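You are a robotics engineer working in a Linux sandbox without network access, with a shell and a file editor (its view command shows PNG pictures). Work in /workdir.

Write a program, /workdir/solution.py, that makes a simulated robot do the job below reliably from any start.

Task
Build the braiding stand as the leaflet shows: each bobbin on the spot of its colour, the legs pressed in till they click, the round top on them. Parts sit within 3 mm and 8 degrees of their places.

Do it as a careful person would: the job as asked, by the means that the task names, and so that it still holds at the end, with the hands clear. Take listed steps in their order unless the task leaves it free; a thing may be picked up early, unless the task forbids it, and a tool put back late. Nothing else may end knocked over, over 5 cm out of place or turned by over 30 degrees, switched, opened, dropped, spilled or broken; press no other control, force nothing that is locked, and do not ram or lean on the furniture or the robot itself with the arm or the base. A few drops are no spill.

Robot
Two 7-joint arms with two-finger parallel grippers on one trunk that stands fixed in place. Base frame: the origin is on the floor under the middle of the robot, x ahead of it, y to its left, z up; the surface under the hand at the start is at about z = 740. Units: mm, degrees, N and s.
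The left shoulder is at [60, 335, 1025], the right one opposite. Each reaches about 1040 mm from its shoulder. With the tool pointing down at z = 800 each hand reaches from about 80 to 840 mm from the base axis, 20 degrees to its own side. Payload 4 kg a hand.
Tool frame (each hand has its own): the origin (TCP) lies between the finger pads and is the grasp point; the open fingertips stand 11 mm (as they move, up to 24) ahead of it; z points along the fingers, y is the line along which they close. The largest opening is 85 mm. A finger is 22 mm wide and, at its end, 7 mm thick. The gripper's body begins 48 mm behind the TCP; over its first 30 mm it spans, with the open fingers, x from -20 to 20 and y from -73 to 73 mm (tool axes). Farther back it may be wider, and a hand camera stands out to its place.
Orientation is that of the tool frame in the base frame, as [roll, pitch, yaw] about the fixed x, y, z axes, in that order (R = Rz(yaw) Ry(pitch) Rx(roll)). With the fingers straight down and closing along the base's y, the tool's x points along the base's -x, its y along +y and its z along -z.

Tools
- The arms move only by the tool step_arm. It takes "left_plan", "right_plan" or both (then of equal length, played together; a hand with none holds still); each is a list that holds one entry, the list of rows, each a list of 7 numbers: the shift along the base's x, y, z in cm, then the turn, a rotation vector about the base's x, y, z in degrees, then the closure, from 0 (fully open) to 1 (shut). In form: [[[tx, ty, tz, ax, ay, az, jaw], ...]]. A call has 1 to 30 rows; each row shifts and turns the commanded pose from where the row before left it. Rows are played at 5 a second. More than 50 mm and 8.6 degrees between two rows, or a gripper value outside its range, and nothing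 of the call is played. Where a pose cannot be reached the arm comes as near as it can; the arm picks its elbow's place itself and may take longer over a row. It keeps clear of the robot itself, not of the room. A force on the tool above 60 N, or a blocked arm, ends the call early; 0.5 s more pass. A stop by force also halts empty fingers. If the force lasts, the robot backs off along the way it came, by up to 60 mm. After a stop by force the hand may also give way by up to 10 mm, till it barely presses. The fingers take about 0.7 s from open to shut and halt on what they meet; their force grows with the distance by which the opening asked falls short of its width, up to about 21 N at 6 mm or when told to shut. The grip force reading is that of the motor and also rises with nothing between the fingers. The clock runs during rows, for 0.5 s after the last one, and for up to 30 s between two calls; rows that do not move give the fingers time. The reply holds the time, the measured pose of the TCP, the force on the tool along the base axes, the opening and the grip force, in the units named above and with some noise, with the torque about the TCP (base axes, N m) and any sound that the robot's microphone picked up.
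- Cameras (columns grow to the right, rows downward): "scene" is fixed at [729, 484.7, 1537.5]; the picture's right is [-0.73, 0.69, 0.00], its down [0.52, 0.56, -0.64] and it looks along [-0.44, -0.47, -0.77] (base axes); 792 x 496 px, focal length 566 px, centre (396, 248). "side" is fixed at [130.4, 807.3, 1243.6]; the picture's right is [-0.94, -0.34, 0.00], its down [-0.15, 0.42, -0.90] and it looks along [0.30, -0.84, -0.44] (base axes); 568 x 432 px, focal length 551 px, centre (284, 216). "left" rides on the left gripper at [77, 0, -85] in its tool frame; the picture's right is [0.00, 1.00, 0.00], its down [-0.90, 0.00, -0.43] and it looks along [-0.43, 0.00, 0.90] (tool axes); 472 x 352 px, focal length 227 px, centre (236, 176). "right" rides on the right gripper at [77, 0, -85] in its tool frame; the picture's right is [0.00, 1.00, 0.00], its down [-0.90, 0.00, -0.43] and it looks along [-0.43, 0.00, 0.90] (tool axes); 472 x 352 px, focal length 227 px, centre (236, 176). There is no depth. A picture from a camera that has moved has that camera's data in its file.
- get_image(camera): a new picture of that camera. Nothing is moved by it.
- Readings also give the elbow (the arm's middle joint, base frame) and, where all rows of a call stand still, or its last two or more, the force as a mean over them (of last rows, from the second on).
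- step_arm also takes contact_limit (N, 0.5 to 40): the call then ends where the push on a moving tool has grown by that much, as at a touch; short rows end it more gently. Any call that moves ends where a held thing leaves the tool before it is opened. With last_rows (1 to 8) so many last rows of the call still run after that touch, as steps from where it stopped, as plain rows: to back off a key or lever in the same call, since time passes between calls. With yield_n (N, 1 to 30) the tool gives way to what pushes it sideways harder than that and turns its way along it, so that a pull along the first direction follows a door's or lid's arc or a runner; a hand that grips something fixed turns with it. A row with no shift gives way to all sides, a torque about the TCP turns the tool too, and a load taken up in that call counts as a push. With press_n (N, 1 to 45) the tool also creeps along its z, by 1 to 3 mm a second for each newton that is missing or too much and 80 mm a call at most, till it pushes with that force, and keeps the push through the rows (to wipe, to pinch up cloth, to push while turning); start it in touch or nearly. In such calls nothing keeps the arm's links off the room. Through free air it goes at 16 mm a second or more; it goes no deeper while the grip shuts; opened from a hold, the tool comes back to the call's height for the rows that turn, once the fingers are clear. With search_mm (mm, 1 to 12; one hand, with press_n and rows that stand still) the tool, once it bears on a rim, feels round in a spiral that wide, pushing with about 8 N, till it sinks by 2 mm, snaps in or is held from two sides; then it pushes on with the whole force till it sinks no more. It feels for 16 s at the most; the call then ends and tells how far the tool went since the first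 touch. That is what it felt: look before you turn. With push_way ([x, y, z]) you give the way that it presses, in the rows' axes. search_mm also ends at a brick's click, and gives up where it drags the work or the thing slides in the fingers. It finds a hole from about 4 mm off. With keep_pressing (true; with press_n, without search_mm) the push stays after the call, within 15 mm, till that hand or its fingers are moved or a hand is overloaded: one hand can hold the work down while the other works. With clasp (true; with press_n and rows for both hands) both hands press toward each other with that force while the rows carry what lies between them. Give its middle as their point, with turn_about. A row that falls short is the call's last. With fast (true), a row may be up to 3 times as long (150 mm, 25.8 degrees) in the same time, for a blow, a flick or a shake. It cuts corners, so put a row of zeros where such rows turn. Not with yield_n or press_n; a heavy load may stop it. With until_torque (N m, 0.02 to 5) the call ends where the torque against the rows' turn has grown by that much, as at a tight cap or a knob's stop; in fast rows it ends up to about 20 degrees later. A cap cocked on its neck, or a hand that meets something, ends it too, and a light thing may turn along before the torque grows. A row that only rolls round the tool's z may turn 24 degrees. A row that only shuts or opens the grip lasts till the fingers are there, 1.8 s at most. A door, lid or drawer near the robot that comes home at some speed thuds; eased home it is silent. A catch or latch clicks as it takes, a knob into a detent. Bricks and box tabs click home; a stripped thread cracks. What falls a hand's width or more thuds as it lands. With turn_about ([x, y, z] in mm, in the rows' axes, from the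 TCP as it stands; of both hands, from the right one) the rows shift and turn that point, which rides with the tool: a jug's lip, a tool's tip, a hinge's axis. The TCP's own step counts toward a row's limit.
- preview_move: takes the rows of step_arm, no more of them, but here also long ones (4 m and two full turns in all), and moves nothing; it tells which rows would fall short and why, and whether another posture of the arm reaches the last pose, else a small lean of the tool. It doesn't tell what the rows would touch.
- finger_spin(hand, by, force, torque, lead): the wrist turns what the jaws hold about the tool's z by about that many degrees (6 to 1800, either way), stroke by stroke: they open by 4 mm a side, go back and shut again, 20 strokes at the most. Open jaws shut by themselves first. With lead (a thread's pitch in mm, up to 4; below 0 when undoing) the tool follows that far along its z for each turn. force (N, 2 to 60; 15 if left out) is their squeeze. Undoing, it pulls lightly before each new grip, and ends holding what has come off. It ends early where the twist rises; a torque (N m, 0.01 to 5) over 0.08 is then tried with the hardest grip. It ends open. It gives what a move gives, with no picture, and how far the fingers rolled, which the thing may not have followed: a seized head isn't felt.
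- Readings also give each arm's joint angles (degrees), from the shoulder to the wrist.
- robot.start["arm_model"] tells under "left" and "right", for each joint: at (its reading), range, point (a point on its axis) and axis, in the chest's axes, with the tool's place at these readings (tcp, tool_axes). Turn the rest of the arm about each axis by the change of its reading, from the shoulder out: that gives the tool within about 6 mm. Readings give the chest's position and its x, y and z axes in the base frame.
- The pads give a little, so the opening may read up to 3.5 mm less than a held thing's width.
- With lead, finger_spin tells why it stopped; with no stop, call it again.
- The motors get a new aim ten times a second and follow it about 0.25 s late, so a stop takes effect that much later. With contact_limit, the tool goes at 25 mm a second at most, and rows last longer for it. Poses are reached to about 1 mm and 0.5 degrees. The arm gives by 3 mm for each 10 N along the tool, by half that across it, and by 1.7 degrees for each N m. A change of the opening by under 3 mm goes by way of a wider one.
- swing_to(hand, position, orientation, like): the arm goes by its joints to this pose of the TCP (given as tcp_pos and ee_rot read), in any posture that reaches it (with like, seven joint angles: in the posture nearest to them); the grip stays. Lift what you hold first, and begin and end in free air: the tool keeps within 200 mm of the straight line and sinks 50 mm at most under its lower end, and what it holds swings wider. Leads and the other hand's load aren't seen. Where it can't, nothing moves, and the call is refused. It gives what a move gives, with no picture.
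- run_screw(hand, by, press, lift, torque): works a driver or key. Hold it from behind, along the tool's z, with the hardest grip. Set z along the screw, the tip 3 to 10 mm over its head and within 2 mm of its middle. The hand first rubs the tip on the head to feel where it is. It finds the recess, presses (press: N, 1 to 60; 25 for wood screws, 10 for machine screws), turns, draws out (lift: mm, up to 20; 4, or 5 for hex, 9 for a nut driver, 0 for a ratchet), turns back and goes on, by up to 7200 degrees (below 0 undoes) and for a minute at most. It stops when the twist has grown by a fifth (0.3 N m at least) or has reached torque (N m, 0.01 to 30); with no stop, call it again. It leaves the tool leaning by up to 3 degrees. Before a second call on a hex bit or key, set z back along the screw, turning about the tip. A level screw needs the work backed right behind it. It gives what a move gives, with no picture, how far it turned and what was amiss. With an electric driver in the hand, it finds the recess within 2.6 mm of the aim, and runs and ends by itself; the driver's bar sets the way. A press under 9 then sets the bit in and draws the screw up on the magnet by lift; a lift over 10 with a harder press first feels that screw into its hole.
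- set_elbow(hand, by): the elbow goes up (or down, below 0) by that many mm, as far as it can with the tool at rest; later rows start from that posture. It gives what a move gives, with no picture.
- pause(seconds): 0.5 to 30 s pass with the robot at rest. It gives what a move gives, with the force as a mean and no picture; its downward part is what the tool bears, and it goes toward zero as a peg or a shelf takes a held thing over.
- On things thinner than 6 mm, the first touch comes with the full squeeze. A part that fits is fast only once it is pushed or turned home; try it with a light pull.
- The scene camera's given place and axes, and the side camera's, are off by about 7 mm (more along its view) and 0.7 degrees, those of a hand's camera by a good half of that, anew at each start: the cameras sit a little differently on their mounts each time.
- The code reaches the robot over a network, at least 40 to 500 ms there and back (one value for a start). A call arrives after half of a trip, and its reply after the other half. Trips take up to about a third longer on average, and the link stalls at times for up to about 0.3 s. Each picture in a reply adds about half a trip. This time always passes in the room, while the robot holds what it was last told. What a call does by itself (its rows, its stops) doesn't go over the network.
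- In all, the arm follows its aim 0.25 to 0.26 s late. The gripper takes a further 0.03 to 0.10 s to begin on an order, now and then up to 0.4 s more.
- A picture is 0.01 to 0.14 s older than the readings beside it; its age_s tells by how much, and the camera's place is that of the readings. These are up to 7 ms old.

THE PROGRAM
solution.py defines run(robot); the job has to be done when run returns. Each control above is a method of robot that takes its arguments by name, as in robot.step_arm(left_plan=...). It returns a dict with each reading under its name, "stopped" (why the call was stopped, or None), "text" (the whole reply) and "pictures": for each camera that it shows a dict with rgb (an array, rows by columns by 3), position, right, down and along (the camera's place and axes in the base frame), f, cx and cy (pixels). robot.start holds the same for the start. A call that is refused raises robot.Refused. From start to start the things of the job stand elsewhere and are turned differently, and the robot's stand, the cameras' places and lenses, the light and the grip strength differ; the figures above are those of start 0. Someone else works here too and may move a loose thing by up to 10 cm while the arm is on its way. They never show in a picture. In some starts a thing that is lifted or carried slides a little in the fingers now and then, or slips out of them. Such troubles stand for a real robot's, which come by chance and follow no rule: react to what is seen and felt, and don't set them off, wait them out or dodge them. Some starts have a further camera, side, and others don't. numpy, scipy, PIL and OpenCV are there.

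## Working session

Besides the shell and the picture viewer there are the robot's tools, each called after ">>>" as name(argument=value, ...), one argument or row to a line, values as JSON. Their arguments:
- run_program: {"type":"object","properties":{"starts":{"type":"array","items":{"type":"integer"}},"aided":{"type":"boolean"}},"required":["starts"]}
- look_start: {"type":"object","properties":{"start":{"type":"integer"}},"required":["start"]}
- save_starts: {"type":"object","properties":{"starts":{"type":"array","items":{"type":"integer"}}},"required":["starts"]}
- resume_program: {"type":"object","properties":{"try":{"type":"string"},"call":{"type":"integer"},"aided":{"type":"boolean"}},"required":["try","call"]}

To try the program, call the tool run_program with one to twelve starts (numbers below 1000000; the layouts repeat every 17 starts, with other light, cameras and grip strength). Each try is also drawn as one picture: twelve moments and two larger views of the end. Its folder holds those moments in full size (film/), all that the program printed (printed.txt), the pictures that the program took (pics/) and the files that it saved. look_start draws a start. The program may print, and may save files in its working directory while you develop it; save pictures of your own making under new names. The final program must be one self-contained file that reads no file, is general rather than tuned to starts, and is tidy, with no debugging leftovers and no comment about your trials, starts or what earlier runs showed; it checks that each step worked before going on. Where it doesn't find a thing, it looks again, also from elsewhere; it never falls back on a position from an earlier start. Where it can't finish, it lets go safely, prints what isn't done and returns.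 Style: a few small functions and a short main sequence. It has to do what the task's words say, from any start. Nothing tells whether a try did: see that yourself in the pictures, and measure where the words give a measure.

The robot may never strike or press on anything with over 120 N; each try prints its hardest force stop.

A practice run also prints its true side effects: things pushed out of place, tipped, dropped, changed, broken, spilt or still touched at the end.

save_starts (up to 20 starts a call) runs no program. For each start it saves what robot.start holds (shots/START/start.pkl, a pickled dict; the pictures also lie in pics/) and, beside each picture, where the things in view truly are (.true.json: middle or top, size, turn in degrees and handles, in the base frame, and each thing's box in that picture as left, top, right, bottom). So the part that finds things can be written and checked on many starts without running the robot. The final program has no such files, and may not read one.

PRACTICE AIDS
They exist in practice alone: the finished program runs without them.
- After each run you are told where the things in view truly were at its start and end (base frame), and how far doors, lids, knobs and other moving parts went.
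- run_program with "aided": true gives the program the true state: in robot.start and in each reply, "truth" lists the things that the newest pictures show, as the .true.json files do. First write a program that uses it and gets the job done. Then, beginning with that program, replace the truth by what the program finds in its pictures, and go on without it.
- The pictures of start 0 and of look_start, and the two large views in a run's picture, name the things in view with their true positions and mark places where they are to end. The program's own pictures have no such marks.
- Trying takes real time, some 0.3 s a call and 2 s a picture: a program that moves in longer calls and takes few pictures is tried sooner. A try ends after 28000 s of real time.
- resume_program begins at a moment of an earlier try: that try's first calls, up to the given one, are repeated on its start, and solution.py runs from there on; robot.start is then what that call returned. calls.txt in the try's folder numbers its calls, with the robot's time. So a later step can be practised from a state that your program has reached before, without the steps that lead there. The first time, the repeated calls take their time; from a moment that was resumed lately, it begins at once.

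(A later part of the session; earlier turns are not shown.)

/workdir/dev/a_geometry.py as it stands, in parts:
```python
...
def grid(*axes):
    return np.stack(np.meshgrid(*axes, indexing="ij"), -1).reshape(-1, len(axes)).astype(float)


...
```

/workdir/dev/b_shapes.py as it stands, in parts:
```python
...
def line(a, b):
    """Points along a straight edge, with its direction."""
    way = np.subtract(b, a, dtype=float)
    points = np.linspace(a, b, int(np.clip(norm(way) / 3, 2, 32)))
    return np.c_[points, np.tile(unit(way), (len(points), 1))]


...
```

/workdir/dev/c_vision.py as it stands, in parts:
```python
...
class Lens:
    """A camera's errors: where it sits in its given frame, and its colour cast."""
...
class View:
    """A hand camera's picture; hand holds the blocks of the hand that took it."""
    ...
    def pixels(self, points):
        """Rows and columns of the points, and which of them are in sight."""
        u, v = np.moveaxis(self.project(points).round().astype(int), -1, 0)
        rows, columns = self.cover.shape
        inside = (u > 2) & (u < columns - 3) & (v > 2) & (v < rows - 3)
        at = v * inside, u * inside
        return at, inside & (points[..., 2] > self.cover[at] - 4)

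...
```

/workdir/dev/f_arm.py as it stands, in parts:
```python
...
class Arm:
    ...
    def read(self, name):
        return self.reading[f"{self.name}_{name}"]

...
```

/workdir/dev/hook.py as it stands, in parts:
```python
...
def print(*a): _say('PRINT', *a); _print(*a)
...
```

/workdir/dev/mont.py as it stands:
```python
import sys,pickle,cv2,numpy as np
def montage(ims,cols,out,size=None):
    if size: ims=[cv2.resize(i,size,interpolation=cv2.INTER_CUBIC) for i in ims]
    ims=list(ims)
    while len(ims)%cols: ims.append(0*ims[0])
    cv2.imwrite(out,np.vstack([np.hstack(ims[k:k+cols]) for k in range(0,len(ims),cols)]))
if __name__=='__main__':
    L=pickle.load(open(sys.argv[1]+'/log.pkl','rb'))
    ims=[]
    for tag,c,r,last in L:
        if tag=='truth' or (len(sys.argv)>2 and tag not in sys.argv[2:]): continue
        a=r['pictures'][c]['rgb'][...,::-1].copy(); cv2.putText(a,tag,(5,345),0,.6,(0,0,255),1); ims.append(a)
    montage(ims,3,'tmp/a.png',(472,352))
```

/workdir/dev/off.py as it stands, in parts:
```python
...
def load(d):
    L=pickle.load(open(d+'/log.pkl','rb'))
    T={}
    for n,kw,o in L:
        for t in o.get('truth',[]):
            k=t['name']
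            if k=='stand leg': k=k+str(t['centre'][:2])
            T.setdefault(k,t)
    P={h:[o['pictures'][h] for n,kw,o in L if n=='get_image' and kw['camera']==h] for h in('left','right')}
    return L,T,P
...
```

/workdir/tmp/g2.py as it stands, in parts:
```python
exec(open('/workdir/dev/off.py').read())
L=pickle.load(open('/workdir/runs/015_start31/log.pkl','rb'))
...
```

```bash
cd /workdir; grep -v "^\S* \S* \S* \(calibrate\|tune\)" runs/017_start56/trace.txt | cut -c1-230 | sed -n 12,110p
```

```text
[57 112s p16] find counterweight 0.56 at [312.8 -66.7 774.7] tilt 1.7/0 err [-0.2 -0.7 -1.3] (12s)
[87 211s p24] choose_grasp ===== counterweight left w28/42 in part [-0.  0. 34.] [  0.   0. -10.] at [312.8 -66.7 786.1] z [  0.   0. -10.] posture [479.9  38.7 107.2] 
[94 224s p26] confirm counterweight True 0.84 (0.84/0.86) at [312.3 -65.8 775.7] tilt 0.1/0 err [-0.7  0.2 -0.3] 
[98 232s p27] check_grip 0.76/0.76 0.76/0.78 w 28.0 grip [-0.2  0.3 10.2] TRUE [-0.8 -0.3 10.3] axis [-0.3 -0.2] at [312.3 -65.6 776.1] tilt 0.0/0 err [-0.7  0.4  0.1] off [-148.6  -19.5  -12.3] 
[103 239s p28] check_grip 0.61/0.55 0.61/0.57 w 28.0 grip [-0.4  0.5 11.1] TRUE [-0.4  0.3 10.8] axis [-0.3 -0.2] at [460.9 -45.8 835.7] tilt 0.2/0 err [-0.1  0.2 -0.3] off [-0.   0.4 47.2] 
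[103 239s p28] confirm base True 0.92 (0.92/0.92) at [459.4 -44.8 773.1] tilt 0.1/0 err [-0.6  0.2  0.1] 
[107 245s p29] check_grip 0.62/0.62 0.62/0.60 w 28.0 grip [-0.5  0.5 11.1] TRUE [-0.5  0.5  9.8] axis [-0.3 -0.2] at [460.  -45.  802.7] tilt 0.1/0 err [ 0.  -0.  -1.3] off [ 0.6 -0.3 14.6] 
[107 245s p29] confirm base True 0.90 (0.90/0.91) at [459.2 -44.8 772.9] tilt 0.1/0 err [-0.8  0.2 -0.1] 
[108 248s p29]    > stopped in row 1 (left hand): touch {'contact_limit': 9} [[0.3, 0.4, 0.1]]
[108 248s p29] insert True short -0.4 
[114 255s p31] confirm counterweight True 0.76 (0.76/0.77) at [459.7 -45.6 787.3] tilt 1.6/0 err [-0.3  0.4 -0.7] 
[118 267s p31] choose_grasp ===== red bobbin right w36/50 in part [-2.6  0.  37.7] [ 2.6  0.  -9.7] at [ 314.6 -430.   777. ] z [-0.7  2.5 -9.7] posture [329.   29.9  23.8] (4s)
[125 282s p33] confirm red bobbin True 0.75 (0.75/0.70) at [ 314.1 -427.2  759.6] tilt 0.2/0 err [ 1.1 -1.2  0.6] 
[129 289s p34] check_grip 0.83/0.83 0.83/0.84 w 35.5 grip [ 1.5 -0.2 19.5] TRUE [ 1.6  0.5 18.9] axis [-14.9   0. ] at [ 313.7 -425.6  758.4] tilt 0.1/0 err [ 0.7  0.4 -0.6] off [ -76.6 -380.4  -31.9] 
[134 298s p35] check_grip 0.76/0.77 0.76/0.78 w 35.5 grip [ 1.3  1.2 18.7] TRUE [ 0.9 -0.1 19.1] axis [-14.9   0.1] at [389.8 -46.1 853.3] tilt 0.6/1 err [ 0.8 -1.1  0.3] off [ 0.8 -0.9 62.4] 
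[134 298s p35] confirm base True 0.92 (0.92/0.92) at [460.6 -46.2 773.3] tilt 0.1/0 err [ 0.6 -1.2  0.3] 
[138 304s p36] check_grip 0.83/0.83 0.83/0.85 w 35.5 grip [ 1.5  1.5 18.8] TRUE [ 1.2  0.4 18.9] axis [-14.8   0.1] at [390.6 -46.  820.1] tilt 0.3/1 err [ 0.6 -1.   0.1] off [-0.   0.1 28.8] 
[138 304s p36] confirm base True 0.88 (0.88/0.88) at [460.8 -46.3 773.3] tilt 0.1/0 err [ 0.8 -1.3  0.3] 
[139 308s p36]    > stopped in row 2 (right hand): touch {'contact_limit': 9} [[0.1, 0.0, -1.0]]
[139 308s p36] insert True short -0.5 
[145 315s p38] confirm red bobbin True 0.84 (0.84/0.79) at [390.3 -46.6 791.2] tilt 0.3/0 err [ 0.3 -1.6  0.2] 
[149 326s p38] choose_grasp ===== green bobbin left w36/50 in part [-0.  0. 26.] [  0.   0. -10.] at [ 380.4 -268.8  778.1] z [  0.   0. -10.] posture [686.5  70.9  88. ] (4s)
[156 340s p40] confirm green bobbin True 0.88 (0.88/0.88) at [ 379.4 -266.9  771.7] tilt 0.3/0 err [-0.6  0.1  0.7] 
[160 348s p41] check_grip 0.85/0.85 0.85/0.85 w 36.1 grip [0.2 0.5 6.9] TRUE [ 0.2 -0.5  6.2] axis [-0.1 -0.3] at [ 379.5 -266.2  771.3] tilt 0.0/0 err [-0.5  0.8 -0.7] off [ -81.  -290.1  -19.8] 
[165 356s p42] check_grip 0.80/0.81 0.80/0.81 w 36.1 grip [0.1 1.2 6.7] TRUE [0.  0.5 6.8] axis [-0.2 -0.3] at [460.3  23.3 854.1] tilt 0.1/0 err [-0.7  0.3  0.1] off [-0.5 -0.4 62.7] 
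[165 356s p42] confirm base True 0.91 (0.91/0.92) at [459.5 -44.9 773.2] tilt 0.1/0 err [-0.5  0.1  0.2] 
[169 362s p43] check_grip 0.80/0.80 0.80/0.81 w 36.1 grip [0.4 0.9 6.4] TRUE [0.  0.5 6.4] axis [-0.2 -0.3] at [459.5  24.9 820. ] tilt 0.1/0 err [-0.5 -0.1 -0. ] off [ 0.  -0.2 28.7] 
[169 362s p43] confirm base True 0.90 (0.90/0.90) at [459.1 -45.  773.1] tilt 0.1/0 err [-0.9 -0.   0.1] 
[170 365s p43]    > stopped in row 2 (left hand): touch {'contact_limit': 9} [[0.1, 0.3, 1.1]]
[170 365s p43] insert True short -0.5 
[176 373s p45] confirm green bobbin True 0.87 (0.87/0.81) at [459.6  24.7 791.6] tilt 0.4/0 err [-0.4 -0.3  0.6] 
[180 384s p45] choose_grasp ===== yellow bobbin right w36/50 in part [-0.  0. 26.] [  0.   0. -10.] at [341.4 179.3 778.1] z [ -0.  -0. -10.] posture [589.6  52.7  16.3] (3s)
[187 398s p47] confirm yellow bobbin True 0.85 (0.85/0.87) at [341.5 177.8 771.8] tilt 0.2/0 err [ 0.5 -1.2  0.8] 
[191 405s p48] check_grip 0.86/0.86 0.86/0.86 w 35.5 grip [-0.   1.7  7. ] TRUE [ 0.8 -0.1  7.2] axis [-0.1 -0.1] at [342.7 176.2 771.2] tilt 0.2/0 err [ 0.7 -1.8  0.2] off [-186.2  221.3  -20. ] 
[194 411s p48]    > stopped in row 6 (right hand): the held thing left the tool {} [[-0.8, 0.8, 0.8]]
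[194 411s p48] PRINT Trying again: the yellow bobbin slipped out of the fingers.
[210 446s p52] find yellow bobbin 0.78 at [335.2  73.6 771.4] tilt 0.9/0 err [ 0.2 -0.4  0.4] 
[213 464s p52] SWING left [[-68.0, 34.8, -74.0, 69.7, 33.6, 97.8, 74.3], [-32.5, 19.4, -3.0, 70.9, 1.1, 89.9, 101.5]] time_s: 463.6 left_tcp_pos: [450.3, 559.0, 1111.1] left_ee_r
[215 464s p52] choose_grasp ===== yellow bobbin right w36/50 in part [-0.  0. 26.] [  0.   0. -10.] at [335.2  73.6 778.1] z [ -0.   0. -10.] posture [496.7  39.9  56. ] (4s)
[222 477s p54] confirm yellow bobbin True 0.84 (0.84/0.77) at [336.1  72.3 771.7] tilt 0.1/0 err [ 1.1 -1.7  0.7] 
[226 484s p55] check_grip 0.85/0.85 0.85/0.86 w 36.2 grip [-0.7  1.4  6.7] TRUE [-1.5 -0.   6.9] axis [0.  0.1] at [335.8  70.6 771.2] tilt 0.1/0 err [ 0.8 -1.4  0.2] off [-193.2  115.7  -19.9] 
[231 492s p56] check_grip 0.73/0.72 0.73/0.73 w 36.2 grip [-0.4  0.9  6.6] TRUE [-1.2  0.2  6.9] axis [0.  0.1] at [529.3 -44.  852.3] tilt 0.3/0 err [ 0.3 -1.   0.3] off [ 0.3  1.2 61.1] 
[231 492s p56] confirm base True 0.83 (0.83/0.84) at [461.  -46.1 773.4] tilt 0.1/0 err [ 1.  -1.1  0.4] 
[235 498s p57] check_grip 0.76/0.76 0.76/0.76 w 36.2 grip [-0.1  0.8  6.8] TRUE [-1.3  0.2  7.1] axis [0.1 0.1] at [531.7 -46.1 820.3] tilt 0.3/0 err [ 0.7 -1.1  0.3] off [ 0.8  0.2 28.8] 
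[235 498s p57] confirm base True 0.82 (0.82/0.81) at [461.2 -46.3 773.7] tilt 0.1/0 err [ 1.2 -1.3  0.7] 
[236 502s p57]    > stopped in row 2 (right hand): touch {'contact_limit': 9} [[-1.4, 1.4, 0.3]]
[236 502s p57] insert True short -0.7 
[242 509s p59] confirm yellow bobbin True 0.82 (0.82/0.69) at [531.6 -46.1 791.3] tilt 0.4/0 err [ 0.6 -1.1  0.3] 
[246 518s p59] choose_grasp ===== blue bobbin left w36/50 in part [-0.  0. 32.] [  0.   0. -10.] at [617.4 253.7 778.3] z [  0.   0. -10.] posture [566.8  49.4  96.7] (3s)
[253 531s p61] confirm blue bobbin True 0.75 (0.66/0.75!) at [616.3 254.2 763.5] tilt 20.4/20 err [-0.7  0.2  0.5] 
[253 531s p61] PRINT Trying again: the blue bobbin needs another grasp.
[255 531s p61] choose_grasp ===== blue bobbin left w36/50 in part [-0.  0. 29.] [  0.   0. -10.] at [619.8 254.2 772.8] z [-3.5 -0.  -9.4] posture [673.7  86.   -6.6] 
[262 548s p63] confirm blue bobbin True 0.70 (0.70/0.69) at [612.2 252.4 760.6] tilt 24.1/20 err [-4.8 -1.6 -2.4] 
[266 555s p64] check_grip 0.44/0.46 0.44/0.49 w 35.3 grip [3.  0.3 8.9] TRUE [5. 0. 9.] axis [ 0.2 -0.2] at [615.2 252.7 763.9] tilt 24.2/20 err [-1.8 -0.3  0.9] off [145.7 368.9 -26.4] 
[269 560s p64] PRINT Trying again: the blue bobbin slipped out of the fingers.
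[270 561s p64]    > stopped in row 1 (left hand): the held thing left the tool {'contact_limit': 4} [[-0.3, 0.1, 0.1]]
[284 590s p68] find blue bobbin 0.26 at [466.8 -66.2 786.7] tilt 86.6/90 err [  79.8 -787.2   28.7] 
[298 621s p72] find blue bobbin 0.26 at [390.4 673.2 769.6] tilt 83.2/90 err [  3.4 -47.8  11.6] (8s)
[310 650s p76] find blue bobbin 0.26 at [390.4 673.2 769.6] tilt 83.2/90 err [  3.4 -47.8  11.6] (10s)
[324 688s p80] find blue bobbin 0.05 at [ 465.8 -118.6  787.6] tilt 5.0/90 err [  78.8 -839.6   29.6] (15s)
[336 724s p84] find blue bobbin 0.05 at [467.8 -58.8 805. ] tilt 61.7/90 err [  80.8 -779.8   47. ] (21s)
[336 724s p84] PRINT Trying again: the blue bobbin is nowhere to be seen.
[348 768s p88] find blue bobbin 0.27 at [463.9 -67.3 786.8] tilt 84.0/90 err [  76.9 -788.3   28.8] (4s)
[362 801s p92] find blue bobbin 0.24 at [389.6 673.5 768.7] tilt 89.4/90 err [  2.6 -47.5  10.7] (10s)
[374 832s p96] find blue bobbin 0.24 at [389.6 673.5 768.7] tilt 89.4/90 err [  2.6 -47.5  10.7] (15s)
[377 857s p96] SWING right [[9.6, 29.7, 71.8, 72.8, -28.2, 96.4, -82.9], [-29.2, 19.3, 2.5, 71.3, -1.0, 89.7, -107.5]] time_s: 857.0 left_tcp_pos: [450.4, 560.2, 1109.1] left_ee_r
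[389 879s p100] find blue bobbin 0.06 at [ 443.5 -116.5  785.8] tilt 82.5/90 err [  56.5 -837.5   27.8] (18s)
[401 918s p104] find blue bobbin 0.06 at [ 443.1 -111.9  781.4] tilt 85.8/90 err [  56.1 -832.9   23.4] (25s)
[401 918s p104] PRINT Trying again: the blue bobbin is nowhere to be seen.
[413 967s p108] find blue bobbin 0.30 at [463.5 -74.7 780.9] tilt 87.3/90 err [  76.5 -795.7   22.9] (5s)
[427 1000s p112] find blue bobbin 0.07 at [465.1 -65.4 808.7] tilt 60.4/90 err [  78.1 -786.4   50.7] (8s)
[439 1029s p116] find blue bobbin 0.06 at [ 456.6 -116.4  787.7] tilt 2.7/90 err [  69.6 -837.4   29.7] (16s)
[452 1070s p120] find blue bobbin 0.05 at [467.7 -58.6 804.4] tilt 60.8/90 err [  80.7 -779.6   46.4] (21s)
[452 1070s p120] PRINT Trying again: the blue bobbin is nowhere to be seen.
[464 1114s p124] find blue bobbin 0.23 at [465.6 -72.6 783.6] tilt 86.8/90 err [  78.6 -793.6   25.6] (5s)
[478 1147s p128] find blue bobbin 0.28 at [391.3 673.9 770.2] tilt 81.0/90 err [  4.3 -47.1  12.2] (10s)
[490 1178s p132] find blue bobbin 0.28 at [391.3 673.9 770.2] tilt 81.0/90 err [  4.3 -47.1  12.2] (17s)
[504 1223s p136] find blue bobbin 0.06 at [ 464.9 -119.5  788.1] tilt 6.4/90 err [  77.9 -840.5   30.1] (18s)
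[516 1262s p140] find blue bobbin 0.05 at [468.1 -58.1 804.7] tilt 61.0/90 err [  81.1 -779.1   46.7] (17s)
[516 1262s p140] PRINT Trying again: the blue bobbin is nowhere to be seen.
[528 1302s p144] find blue bobbin 0.24 at [466.8 -64.  788.7] tilt 90.7/90 err [  79.8 -785.    30.7] 
[542 1333s p148] find blue bobbin 0.19 at [394.7 672.4 765.9] tilt 85.7/90 err [  7.7 -48.6   7.9] (6s)
[554 1360s p152] find blue bobbin 0.19 at [394.7 672.4 765.9] tilt 85.7/90 err [  7.7 -48.6   7.9] (9s)
[557 1380s p152] SWING right [[9.8, 29.7, 72.2, 73.0, -28.3, 96.5, -81.7], [-29.2, 19.2, 2.6, 71.4, -0.9, 89.6, -106.8]] time_s: 1379.9 left_tcp_pos: [449.8, 560.1, 1110.0] left_ee_
[569 1399s p156] find blue bobbin 0.19 at [394.7 672.4 765.9] tilt 85.7/90 err [  7.7 -48.6   7.9] (14s)
[569 1399s p156] PRINT Trying again: the blue bobbin is nowhere to be seen.
[581 1437s p160] find blue bobbin 0.27 at [466.4 -66.4 788. ] tilt 86.7/90 err [  79.4 -787.4   30. ] 
[595 1468s p164] find blue bobbin 0.07 at [467.8 -58.1 802.7] tilt 62.1/90 err [  80.8 -779.1   44.7] (8s)
[607 1496s p168] find blue bobbin 0.06 at [ 443.6 -119.3  785.9] tilt 85.4/90 err [  56.6 -840.3   27.9] (9s)
[621 1531s p172] find blue bobbin 0.18 at [393.8 672.8 766.5] tilt 88.8/90 err [  6.8 -48.2   8.5] (16s)
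[621 1531s p172] PRINT Trying again: the blue bobbin is nowhere to be seen.
[633 1571s p176] find blue bobbin 0.24 at [464.  -70.1 784.8] tilt 88.4/90 err [  77.  -791.1   26.8] 
[636 1583s p176] SWING left [[5.8, 26.4, 62.1, 72.4, -23.4, 94.3, -81.4], [-29.2, 19.4, 2.6, 70.9, -1.0, 89.9, -101.8]] time_s: 1583.1 left_tcp_pos: [450.4, 561.0, 1110.2] left_ee_
[648 1606s p180] find blue bobbin 0.07 at [465.3 -62.9 805.1] tilt 58.1/90 err [  78.3 -783.9   47.1] (9s)
[660 1635s p184] find blue bobbin 0.05 at [ 456.9 -116.3  787.7] tilt 2.4/90 err [  69.9 -837.3   29.7] (12s)
[674 1672s p188] find blue bobbin 0.05 at [467.9 -58.1 804.7] tilt 60.0/90 err [  80.9 -779.1   46.7] (20s)
[674 1672s p188] PRINT Trying again: the blue bobbin is nowhere to be seen.
[686 1716s p192] find blue bobbin 0.25 at [463.6 -72.7 784.5] tilt 89.6/90 err [  76.6 -793.7   26.5] (3s)
[700 1747s p196] find blue bobbin 0.20 at [392.1 668.1 767.5] tilt 88.8/90 err [  5.1 -52.9   9.5] (7s)
```

View /workdir/runs/017_start56/film.png

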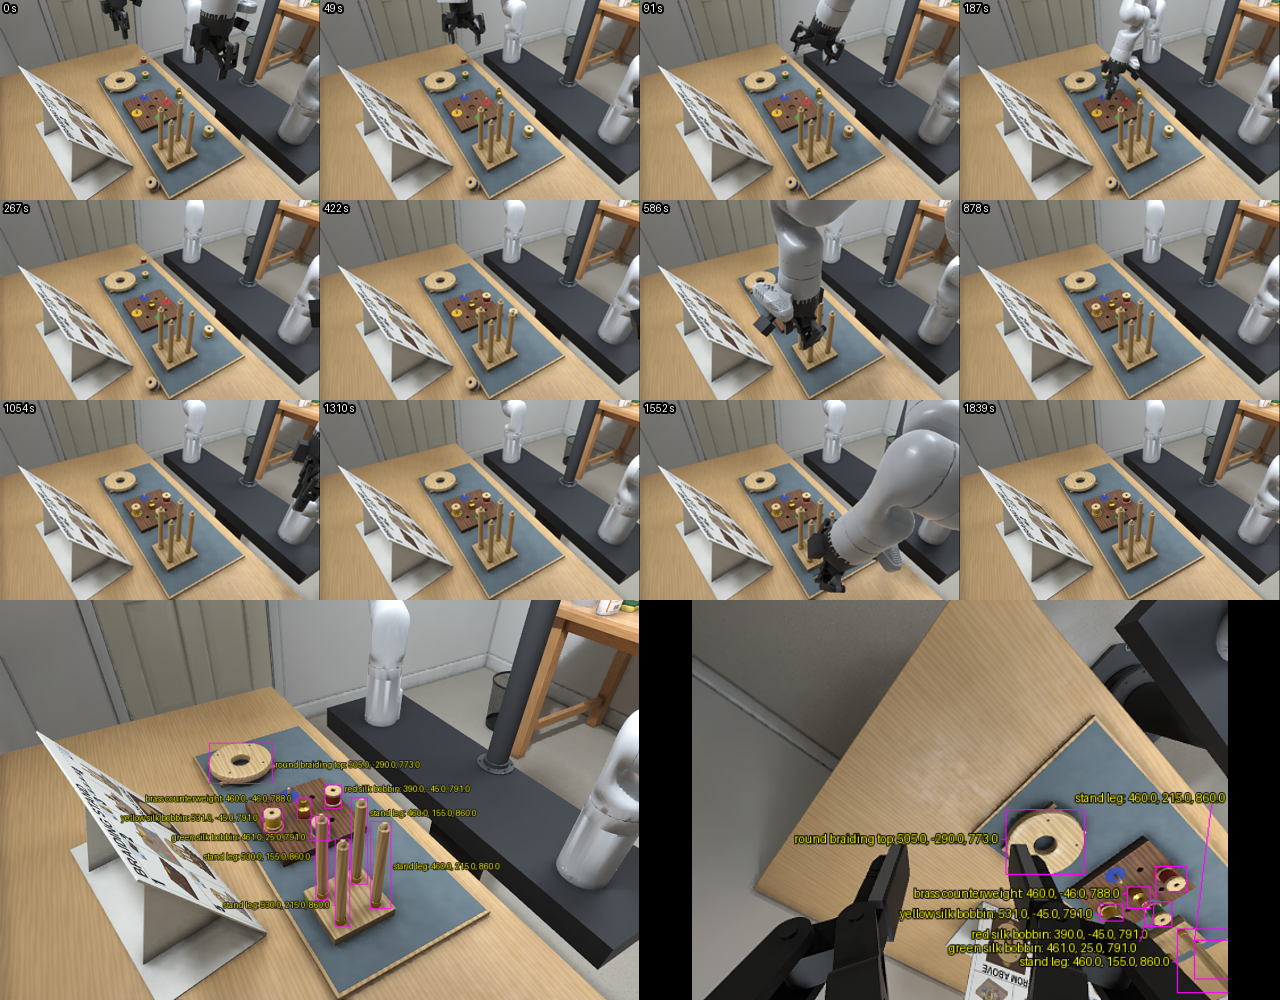

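```bash
cd /workdir; cat dev/calls.py; for r in 53 57; do echo == $r; grep -B3 -A4 "slipped" runs/017_start$r/trace.txt | cut -c1-200; done; python dev/calls.py 017_start56 265 270;  python dev/calls.py 017_start56 191 195
```

```text
import pickle,sys,numpy as np
np.set_printoptions(suppress=True,linewidth=200,precision=1)
L=pickle.load(open(f'/workdir/runs/{sys.argv[1]}/log.pkl','rb'))
for i in range(int(sys.argv[2]),min(len(L),int(sys.argv[3])+1)):
    n,kw,o=L[i]
    if n=='step_arm':
        h=[k for k in kw if 'plan' in k][0][:-5]; r=np.array(kw[h+'_plan'][0])
        print(i,h[0],len(r),'d',r[:,:3].sum(0)*10,r[:,3:6].sum(0),'jaw',r[-1,6].round(2),{k:v for k,v in kw.items() if 'plan' not in k},'->',o[h+'_tcp_pos'],'F',o[h+'_wrist_force'],'w',o[h+'_gripper_width'],o[h+'_finger_force'],'t',o['time_s'],(o['stopped'] or '')[:70],[l for l in o['text'].split('\n') if 'heard' in l])
    elif n=='get_image': print(i,'image',[(t['name'][:9],t['centre'],t['tilt']) for t in o.get('truth',[]) if len(sys.argv)>4 and sys.argv[4] in t['name']])
    else: print(i,n,o['text'][:100])
== 53
[297 498s p70] confirm blue bobbin True 0.71 (0.71/0.69) at [407.9 308.5 771.5] tilt 0.7/0 err [-0.1 -0.5  0.5] 
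[301 504s p71] check_grip 0.78/0.78 0.78/0.82 w 36.1 grip [-2.5  0.3  7.4] TRUE [-0.7 -0.2  7.2] axis [-0.1  0.2] at [407.1 308.4 770.8] tilt 0.1/0 err [-0.9 -1.6 -0.2] off [-152.6  424.3  -20.7] 
[304 508s p71]    > stopped in row 8 (left hand): the held thing left the tool {} [[-0.3, 1.1, -0.1]]
[304 508s p71] PRINT Trying again: the blue bobbin slipped out of the fingers.
[318 531s p75] find blue bobbin 0.66 at [415.1 147.5 770.3] tilt 88.1/90 err [-0.9 -0.5  0.3] 
[320 531s p75] choose_grasp ===== blue bobbin left w36/50 in part [ 7.1  0.  26.1] [-7.1  0.  -7.1] at [412.4 154.  776.7] z [ 2.7 -6.5 -7.1] posture [271.1  47.9  10.1] (4s)
[324 554s p75]    > left hand out of reach, approached as far as the arm can: row 1 (row 1: joint 4, 7 at its end (1 is at the shoulder); short by 12.0 mm and 0.0 degrees) {} [[-1.4, -1.0, 0.9]]
[329 567s p77] confirm blue bobbin True 0.84 (0.84/0.84) at [415.1 148.6 770.7] tilt 90.3/90 err [-0.9  0.6  0.7] 
== 57
[188 346s p49] confirm yellow bobbin True 0.86 (0.86/0.86) at [427.6 311.9 771. ] tilt 0.0/0 err [ 0.6 -0.1 -0. ] 
[192 353s p50] check_grip 0.84/0.84 0.84/0.84 w 35.4 grip [-0.2  0.9  7.8] TRUE [-0.6  0.1  8.2] axis [-0.3  0.1] at [427.9 312.  771.4] tilt 0.0/0 err [ 0.9 -0.   0.4] off [-153.5  254.6  -20.5] 
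[195 357s p50]    > stopped in row 1 (left hand): the held thing left the tool {} [[0.6, 0.1, -0.1]]
[195 357s p50] PRINT Trying again: the yellow bobbin slipped out of the fingers.
[209 381s p54] find yellow bobbin 0.79 at [426.6 310.4 771.3] tilt 0.3/0 err [ 0.6 -0.6  0.3] 
[211 381s p54] choose_grasp ===== yellow bobbin left w36/50 in part [-0.  0. 26.] [  0.   0. -10.] at [426.6 310.4 778.5] z [ -0.  -0. -10.] posture [372.9  24.8 -63.8] 
[218 395s p56] confirm yellow bobbin True 0.86 (0.86/0.78) at [426.4 310.3 771. ] tilt 0.1/0 err [ 0.4 -0.7 -0. ] 
[222 402s p57] check_grip 0.85/0.86 0.85/0.86 w 35.8 grip [1.1 0.8 8.2] TRUE [0.6 0.5 8.6] axis [-0.1 -0. ] at [427.5 310.3 771.4] tilt 0.1/0 err [0.5 0.3 0.4] off [-153.8  252.8  -20.5] 
[227 410s p57]    > heard: thud | stopped in row 10 (left hand): the held thing left the tool {} [[-0.3, 0.1, -2.2]]
[227 410s p57] PRINT Trying again: the yellow bobbin slipped out of the fingers.
[241 435s p61] find yellow bobbin 0.66 at [410.3 216.  770.1] tilt 89.9/90 err [ 0.3 -1.   0.1] 
[243 435s p61] choose_grasp ===== yellow bobbin left w36/50 in part [ 7.1  0.  26.1] [-7.1  0.  -7.1] at [408.9 222.9 777.6] z [ 1.4 -6.9 -7.1] posture [322.5  45.3  -3. ] 
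[250 451s p63] confirm yellow bobbin True 0.89 (0.89/0.74) at [410.2 216.2 769.8] tilt 90.2/90 err [ 0.2 -0.8 -0.2] 
[254 458s p64] check_grip 0.54/0.55 0.54/0.57 w 35.3 grip [-0.1  0.5  8.9] TRUE [0.1 0.5 9. ] axis [40.9  0.2] at [410.  216.9 770.3] tilt 90.2/90 err [-0.  -0.1  0.3] off [-167.   140.9   -2.5] 
265 l 4 d [0. 0. 0.] [0. 0. 0.] jaw 1.0 {} -> [616.1, 253.0, 773.3] F [0.2, 0.7, -0.4] w 35.3 29.1 t 555.0  []
266 image []
267 l 2 d [ 0.  0. 30.] [-0.  0. -0.] jaw 1.0 {} -> [616.6, 252.6, 803.9] F [-0.8, -0.6, 0.6] w 35.3 28.4 t 557.4  []
268 preview_move every row is in reach
269 l 3 d [ 0.   0.  56.9] [0. 0. 0.] jaw 1.0 {} -> [616.3, 252.5, 860.1] F [-0.3, 0.8, -0.2] w 14.1 2.2 t 560.0  []
270 l 5 d [   0.     0.  -120.1] [-0.  0. -0.] jaw 1.0 {'contact_limit': 4} -> [616.2, 252.4, 859.9] F [-0.3, 0.1, 0.1] w 0.0 22.4 t 561.2 stopped in row 1 (left hand): the held thing left the tool; the comman []
191 image []
192 r 2 d [ 0.  0. 30.] [-0. -0.  0.] jaw 1.0 {} -> [342.4, 177.5, 808.6] F [0.7, 0.1, 0.1] w 35.5 29.0 t 407.8  []
193 preview_move every row is in reach
194 r 6 d [ -10.8 -113.6   19.8] [  0.    0.1 -15.5] jaw 1.0 {} -> [332.2, 63.1, 827.0] F [-0.8, 0.8, 0.8] w 0.2 21.2 t 411.4 stopped in row 6 (right hand): the held thing left the tool; the comma []
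195 r 4 d [0. 0. 0.] [0. 0. 0.] jaw 0.41 {} -> [332.2, 63.2, 827.0] F [-1.0, 0.9, 0.1] w 49.3 0.1 t 413.6  []
```

```bash
cd /workdir; cat > tmp/mosaic.py <<'EOF'
exec(open('/workdir/dev/off.py').read())
outs=[]
for run in sys.argv[1:]:
    L,T,P=load('/workdir/runs/'+run)
    pics=P['left'][:4]+P['right'][:4]+[L[0][2]['pictures'][k] for k in L[0][2]['pictures']]
    xs=np.arange(1400,-100,-4.);ys=np.arange(1200,-1200,-4.)
    G=grid(xs,ys,[740]).reshape(len(xs),len(ys),3)
    out=np.zeros((len(xs),len(ys),3),np.uint8);best=np.full(out.shape[:2],1e9)
    for p in pics:
        v=View(p,Lens(),[])
        at,seen=v.pixels(G)
        seen&=((G-v.eye)@np.array(p['along'])>0)&(v.rgb[at].max(-1)>70)
        d=norm(G-v.eye,axis=-1)
        m=seen&(d<best); out[m]=v.rgb[at][m][:,::-1]; best[m]=d[m]
    for x in range(0,1400,200): cv2.line(out,(0,(1400-x)//4),(599,(1400-x)//4),(255,255,255),1); cv2.putText(out,str(x),(0,(1400-x)//4),0,.4,(0,0,255))
    for y in range(-1000,1200,200): cv2.line(out,((1200-y)//4,0),((1200-y)//4,374),(255,255,255),1); cv2.putText(out,str(y),((1200-y)//4,10),0,.4,(0,0,255))
    outs.append(out)
cv2.imwrite('/workdir/tmp/mosaic.png',np.vstack([np.hstack(outs[i:i+2]) for i in range(0,len(outs),2)]))
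EOF
python tmp/mosaic.py 017_start56 017_start57 017_start63 017_start67
```

```text
(no output)
```

View /workdir/tmp/mosaic.png

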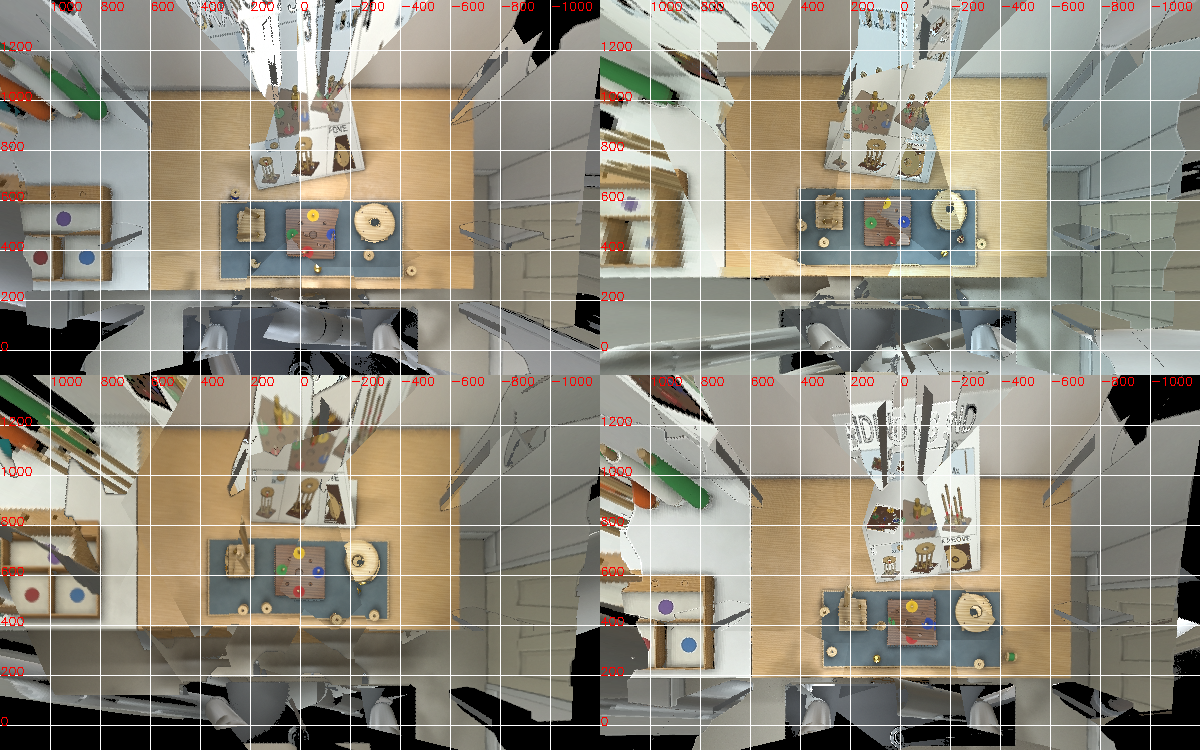

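```bash
cd /workdir; cat dev/slides.py; python dev/slides.py 017; for f in runs/*/printed.txt; do n=$(grep -c slipped $f); [ $n -gt 0 ] && echo $f $(grep slipped $f | sed 's/Trying again: the //; s/ slipped.*/,/'); done
```

```text
import re,sys,glob,numpy as np
np.set_printoptions(suppress=True,precision=1)
for f in sorted(glob.glob(f'/workdir/runs/{sys.argv[1]}*/trace.txt')):
    prev=None;name=''
    for l in open(f):
        if '=====' in l: prev=None;name=l.split('=====')[1][:16]
        m=re.search(r'TRUE \[([^\]]*)\].*tilt ([\d.]+)/(\d+)',l)
        if m:
            v=np.array(m[1].split(),float)
            if prev is not None and np.linalg.norm(v-prev)>2.2: print(f.split('/')[-2],l.split(']')[0],name,prev,'->',v,'tilt',m[3])
            prev=v
        if 'left the tool' in l: print(f.split('/')[-2],l.split(']')[0],name,'SLIP',l.split('>')[1][:40])
017_start52 [235 456s p61  blue bobbin lef [-0.4  0.4  6.4] -> [ 0.  -0.  10.3] tilt 1
017_start53 [186 334s p43  red bobbin left [ 2.3 -0.3  6.5] -> [ 2.4  0.1 29.6] tilt 1
017_start53 [277 471s p65  yellow bobbin l [1.8 0.4 7.2] -> [ 1.6 -1.  13.2] tilt 1
017_start53 [304 508s p71  blue bobbin lef SLIP  stopped in row 8 (left hand): the held 
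017_start56 [194 411s p48  yellow bobbin r SLIP  stopped in row 6 (right hand): the held
017_start56 [270 561s p64  blue bobbin lef SLIP  stopped in row 1 (left hand): the held 
017_start57 [195 357s p50  yellow bobbin l SLIP  stopped in row 1 (left hand): the held 
017_start57 [227 410s p57  yellow bobbin l SLIP  heard: thud | stopped in row 10 (left h
017_start65 [368 539s p85  round top left  [  0.2 -47.3   0.8] -> [ -0.5 -47.8   3.4] tilt 1
017_start67 [202 341s p50  yellow bobbin l [-0.8 -0.4  8.2] -> [-0.8 -0.3 11.1] tilt 1
017_start67 [378 564s p85  round top right [  0.4 -47.7   1.3] -> [ -0.2 -47.4   7.9] tilt 0
runs/010_start7/printed.txt the part,
runs/012_start4/printed.txt the leg 3,
runs/015_start20/printed.txt red bobbin,
runs/015_start24/printed.txt counterweight,
runs/016_start34/printed.txt yellow bobbin, blue bobbin, leg 2,
runs/016_start38/printed.txt green bobbin, blue bobbin,
runs/016_start41/printed.txt counterweight, green bobbin, green bobbin,
runs/016_start44/printed.txt green bobbin,
runs/016_start47/printed.txt counterweight,
runs/016_start49/printed.txt counterweight, red bobbin, leg 1, leg 1,
runs/017_start53/printed.txt blue bobbin,
runs/017_start56/printed.txt yellow bobbin, blue bobbin,
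runs/017_start57/printed.txt yellow bobbin, yellow bobbin,
```

```bash
cd /workdir; cat > tmp/v1.py <<'EOF'
exec(open('/workdir/dev/off.py').read())
L,T,P=load('/workdir/runs/017_start56')
ims=[]
for i in range(284,300):
    n,kw,o=L[i]
    if n=='get_image': ims.append(cv2.resize(o['pictures'][kw['camera']]['rgb'][...,::-1],None,fx=1.3,fy=1.3))
ims=ims[-4:]
cv2.imwrite('/workdir/tmp/v.png',np.vstack([np.hstack(ims[:2]),np.hstack(ims[2:])]))
EOF
python tmp/v1.py
```

```text
(no output)
```

View /workdir/tmp/v.png

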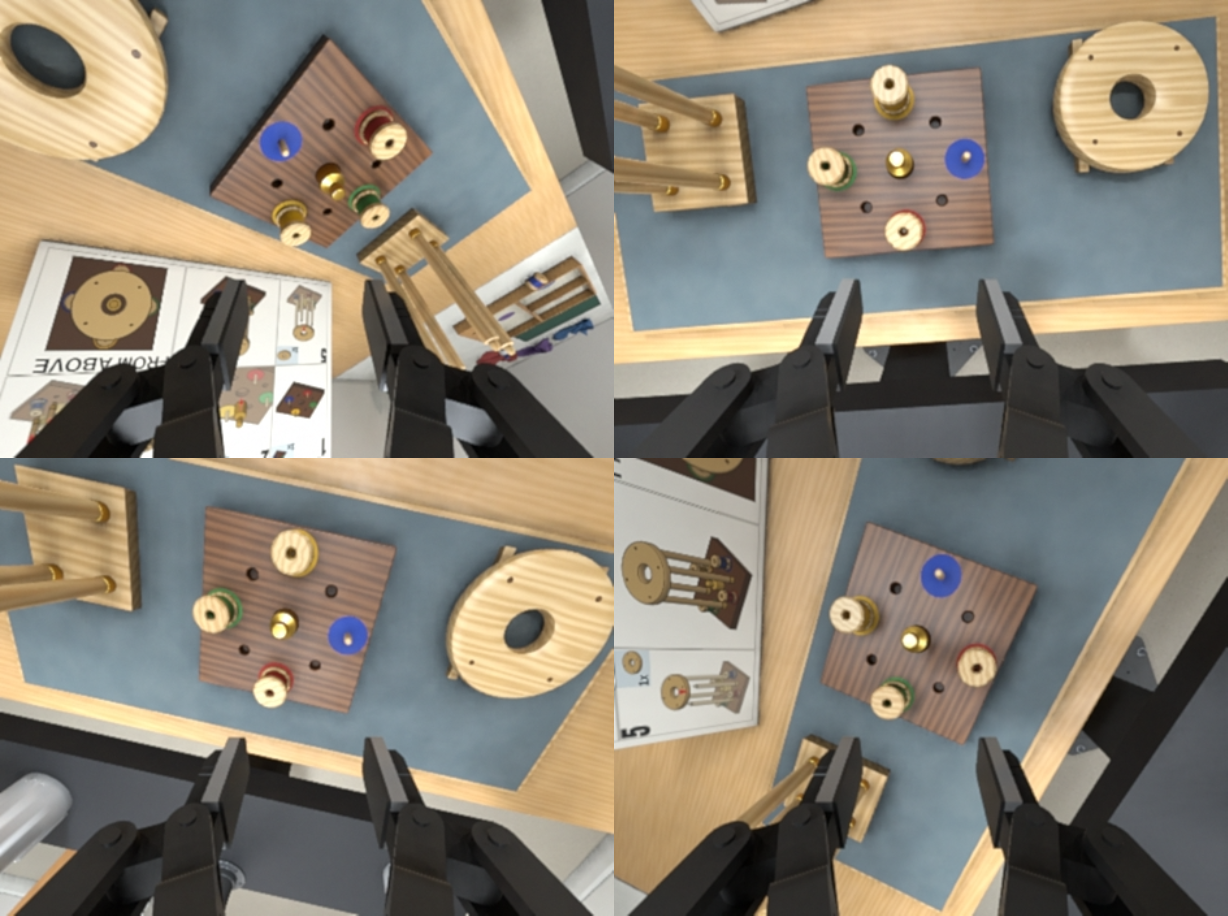

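```bash
cd /workdir; cat > tmp/v1.py <<'EOF'
exec(open('/workdir/dev/off.py').read())
L,T,P=load('/workdir/runs/017_start56')
c=[]
for i in range(270,len(L)):
    n,kw,o=L[i]
    if n=='get_image':
        p=o['pictures'][kw['camera']];v=View(p,Lens(),[]);q=np.array([387,721,758.])
        if v.pixels(q[None])[1][0]: c.append((norm(v.eye-q),i,p))
c.sort(key=lambda t:t[0]);print([(round(a),i) for a,i,p in c[:20]])
ims=[]
seen=[]
for a,i,p in c:
    if all(norm(np.array(p['position'])-s)>50 for s in seen): seen.append(np.array(p['position'])); ims.append(cv2.resize(p['rgb'][...,::-1],None,fx=1.3,fy=1.3))
ims=ims[:4]
cv2.imwrite('/workdir/tmp/v.png',np.vstack([np.hstack(ims[:2]),np.hstack(ims[2:])]))
EOF
python tmp/v1.py
```

```text
[(329, 315), (329, 495), (330, 380), (333, 501), (334, 321), (334, 386), (342, 383), (343, 498), (343, 318), (353, 504), (354, 389), (355, 324), (970, 554), (970, 374), (971, 607), (971, 490), (972, 712), (972, 310), (972, 660), (973, 439)]
```

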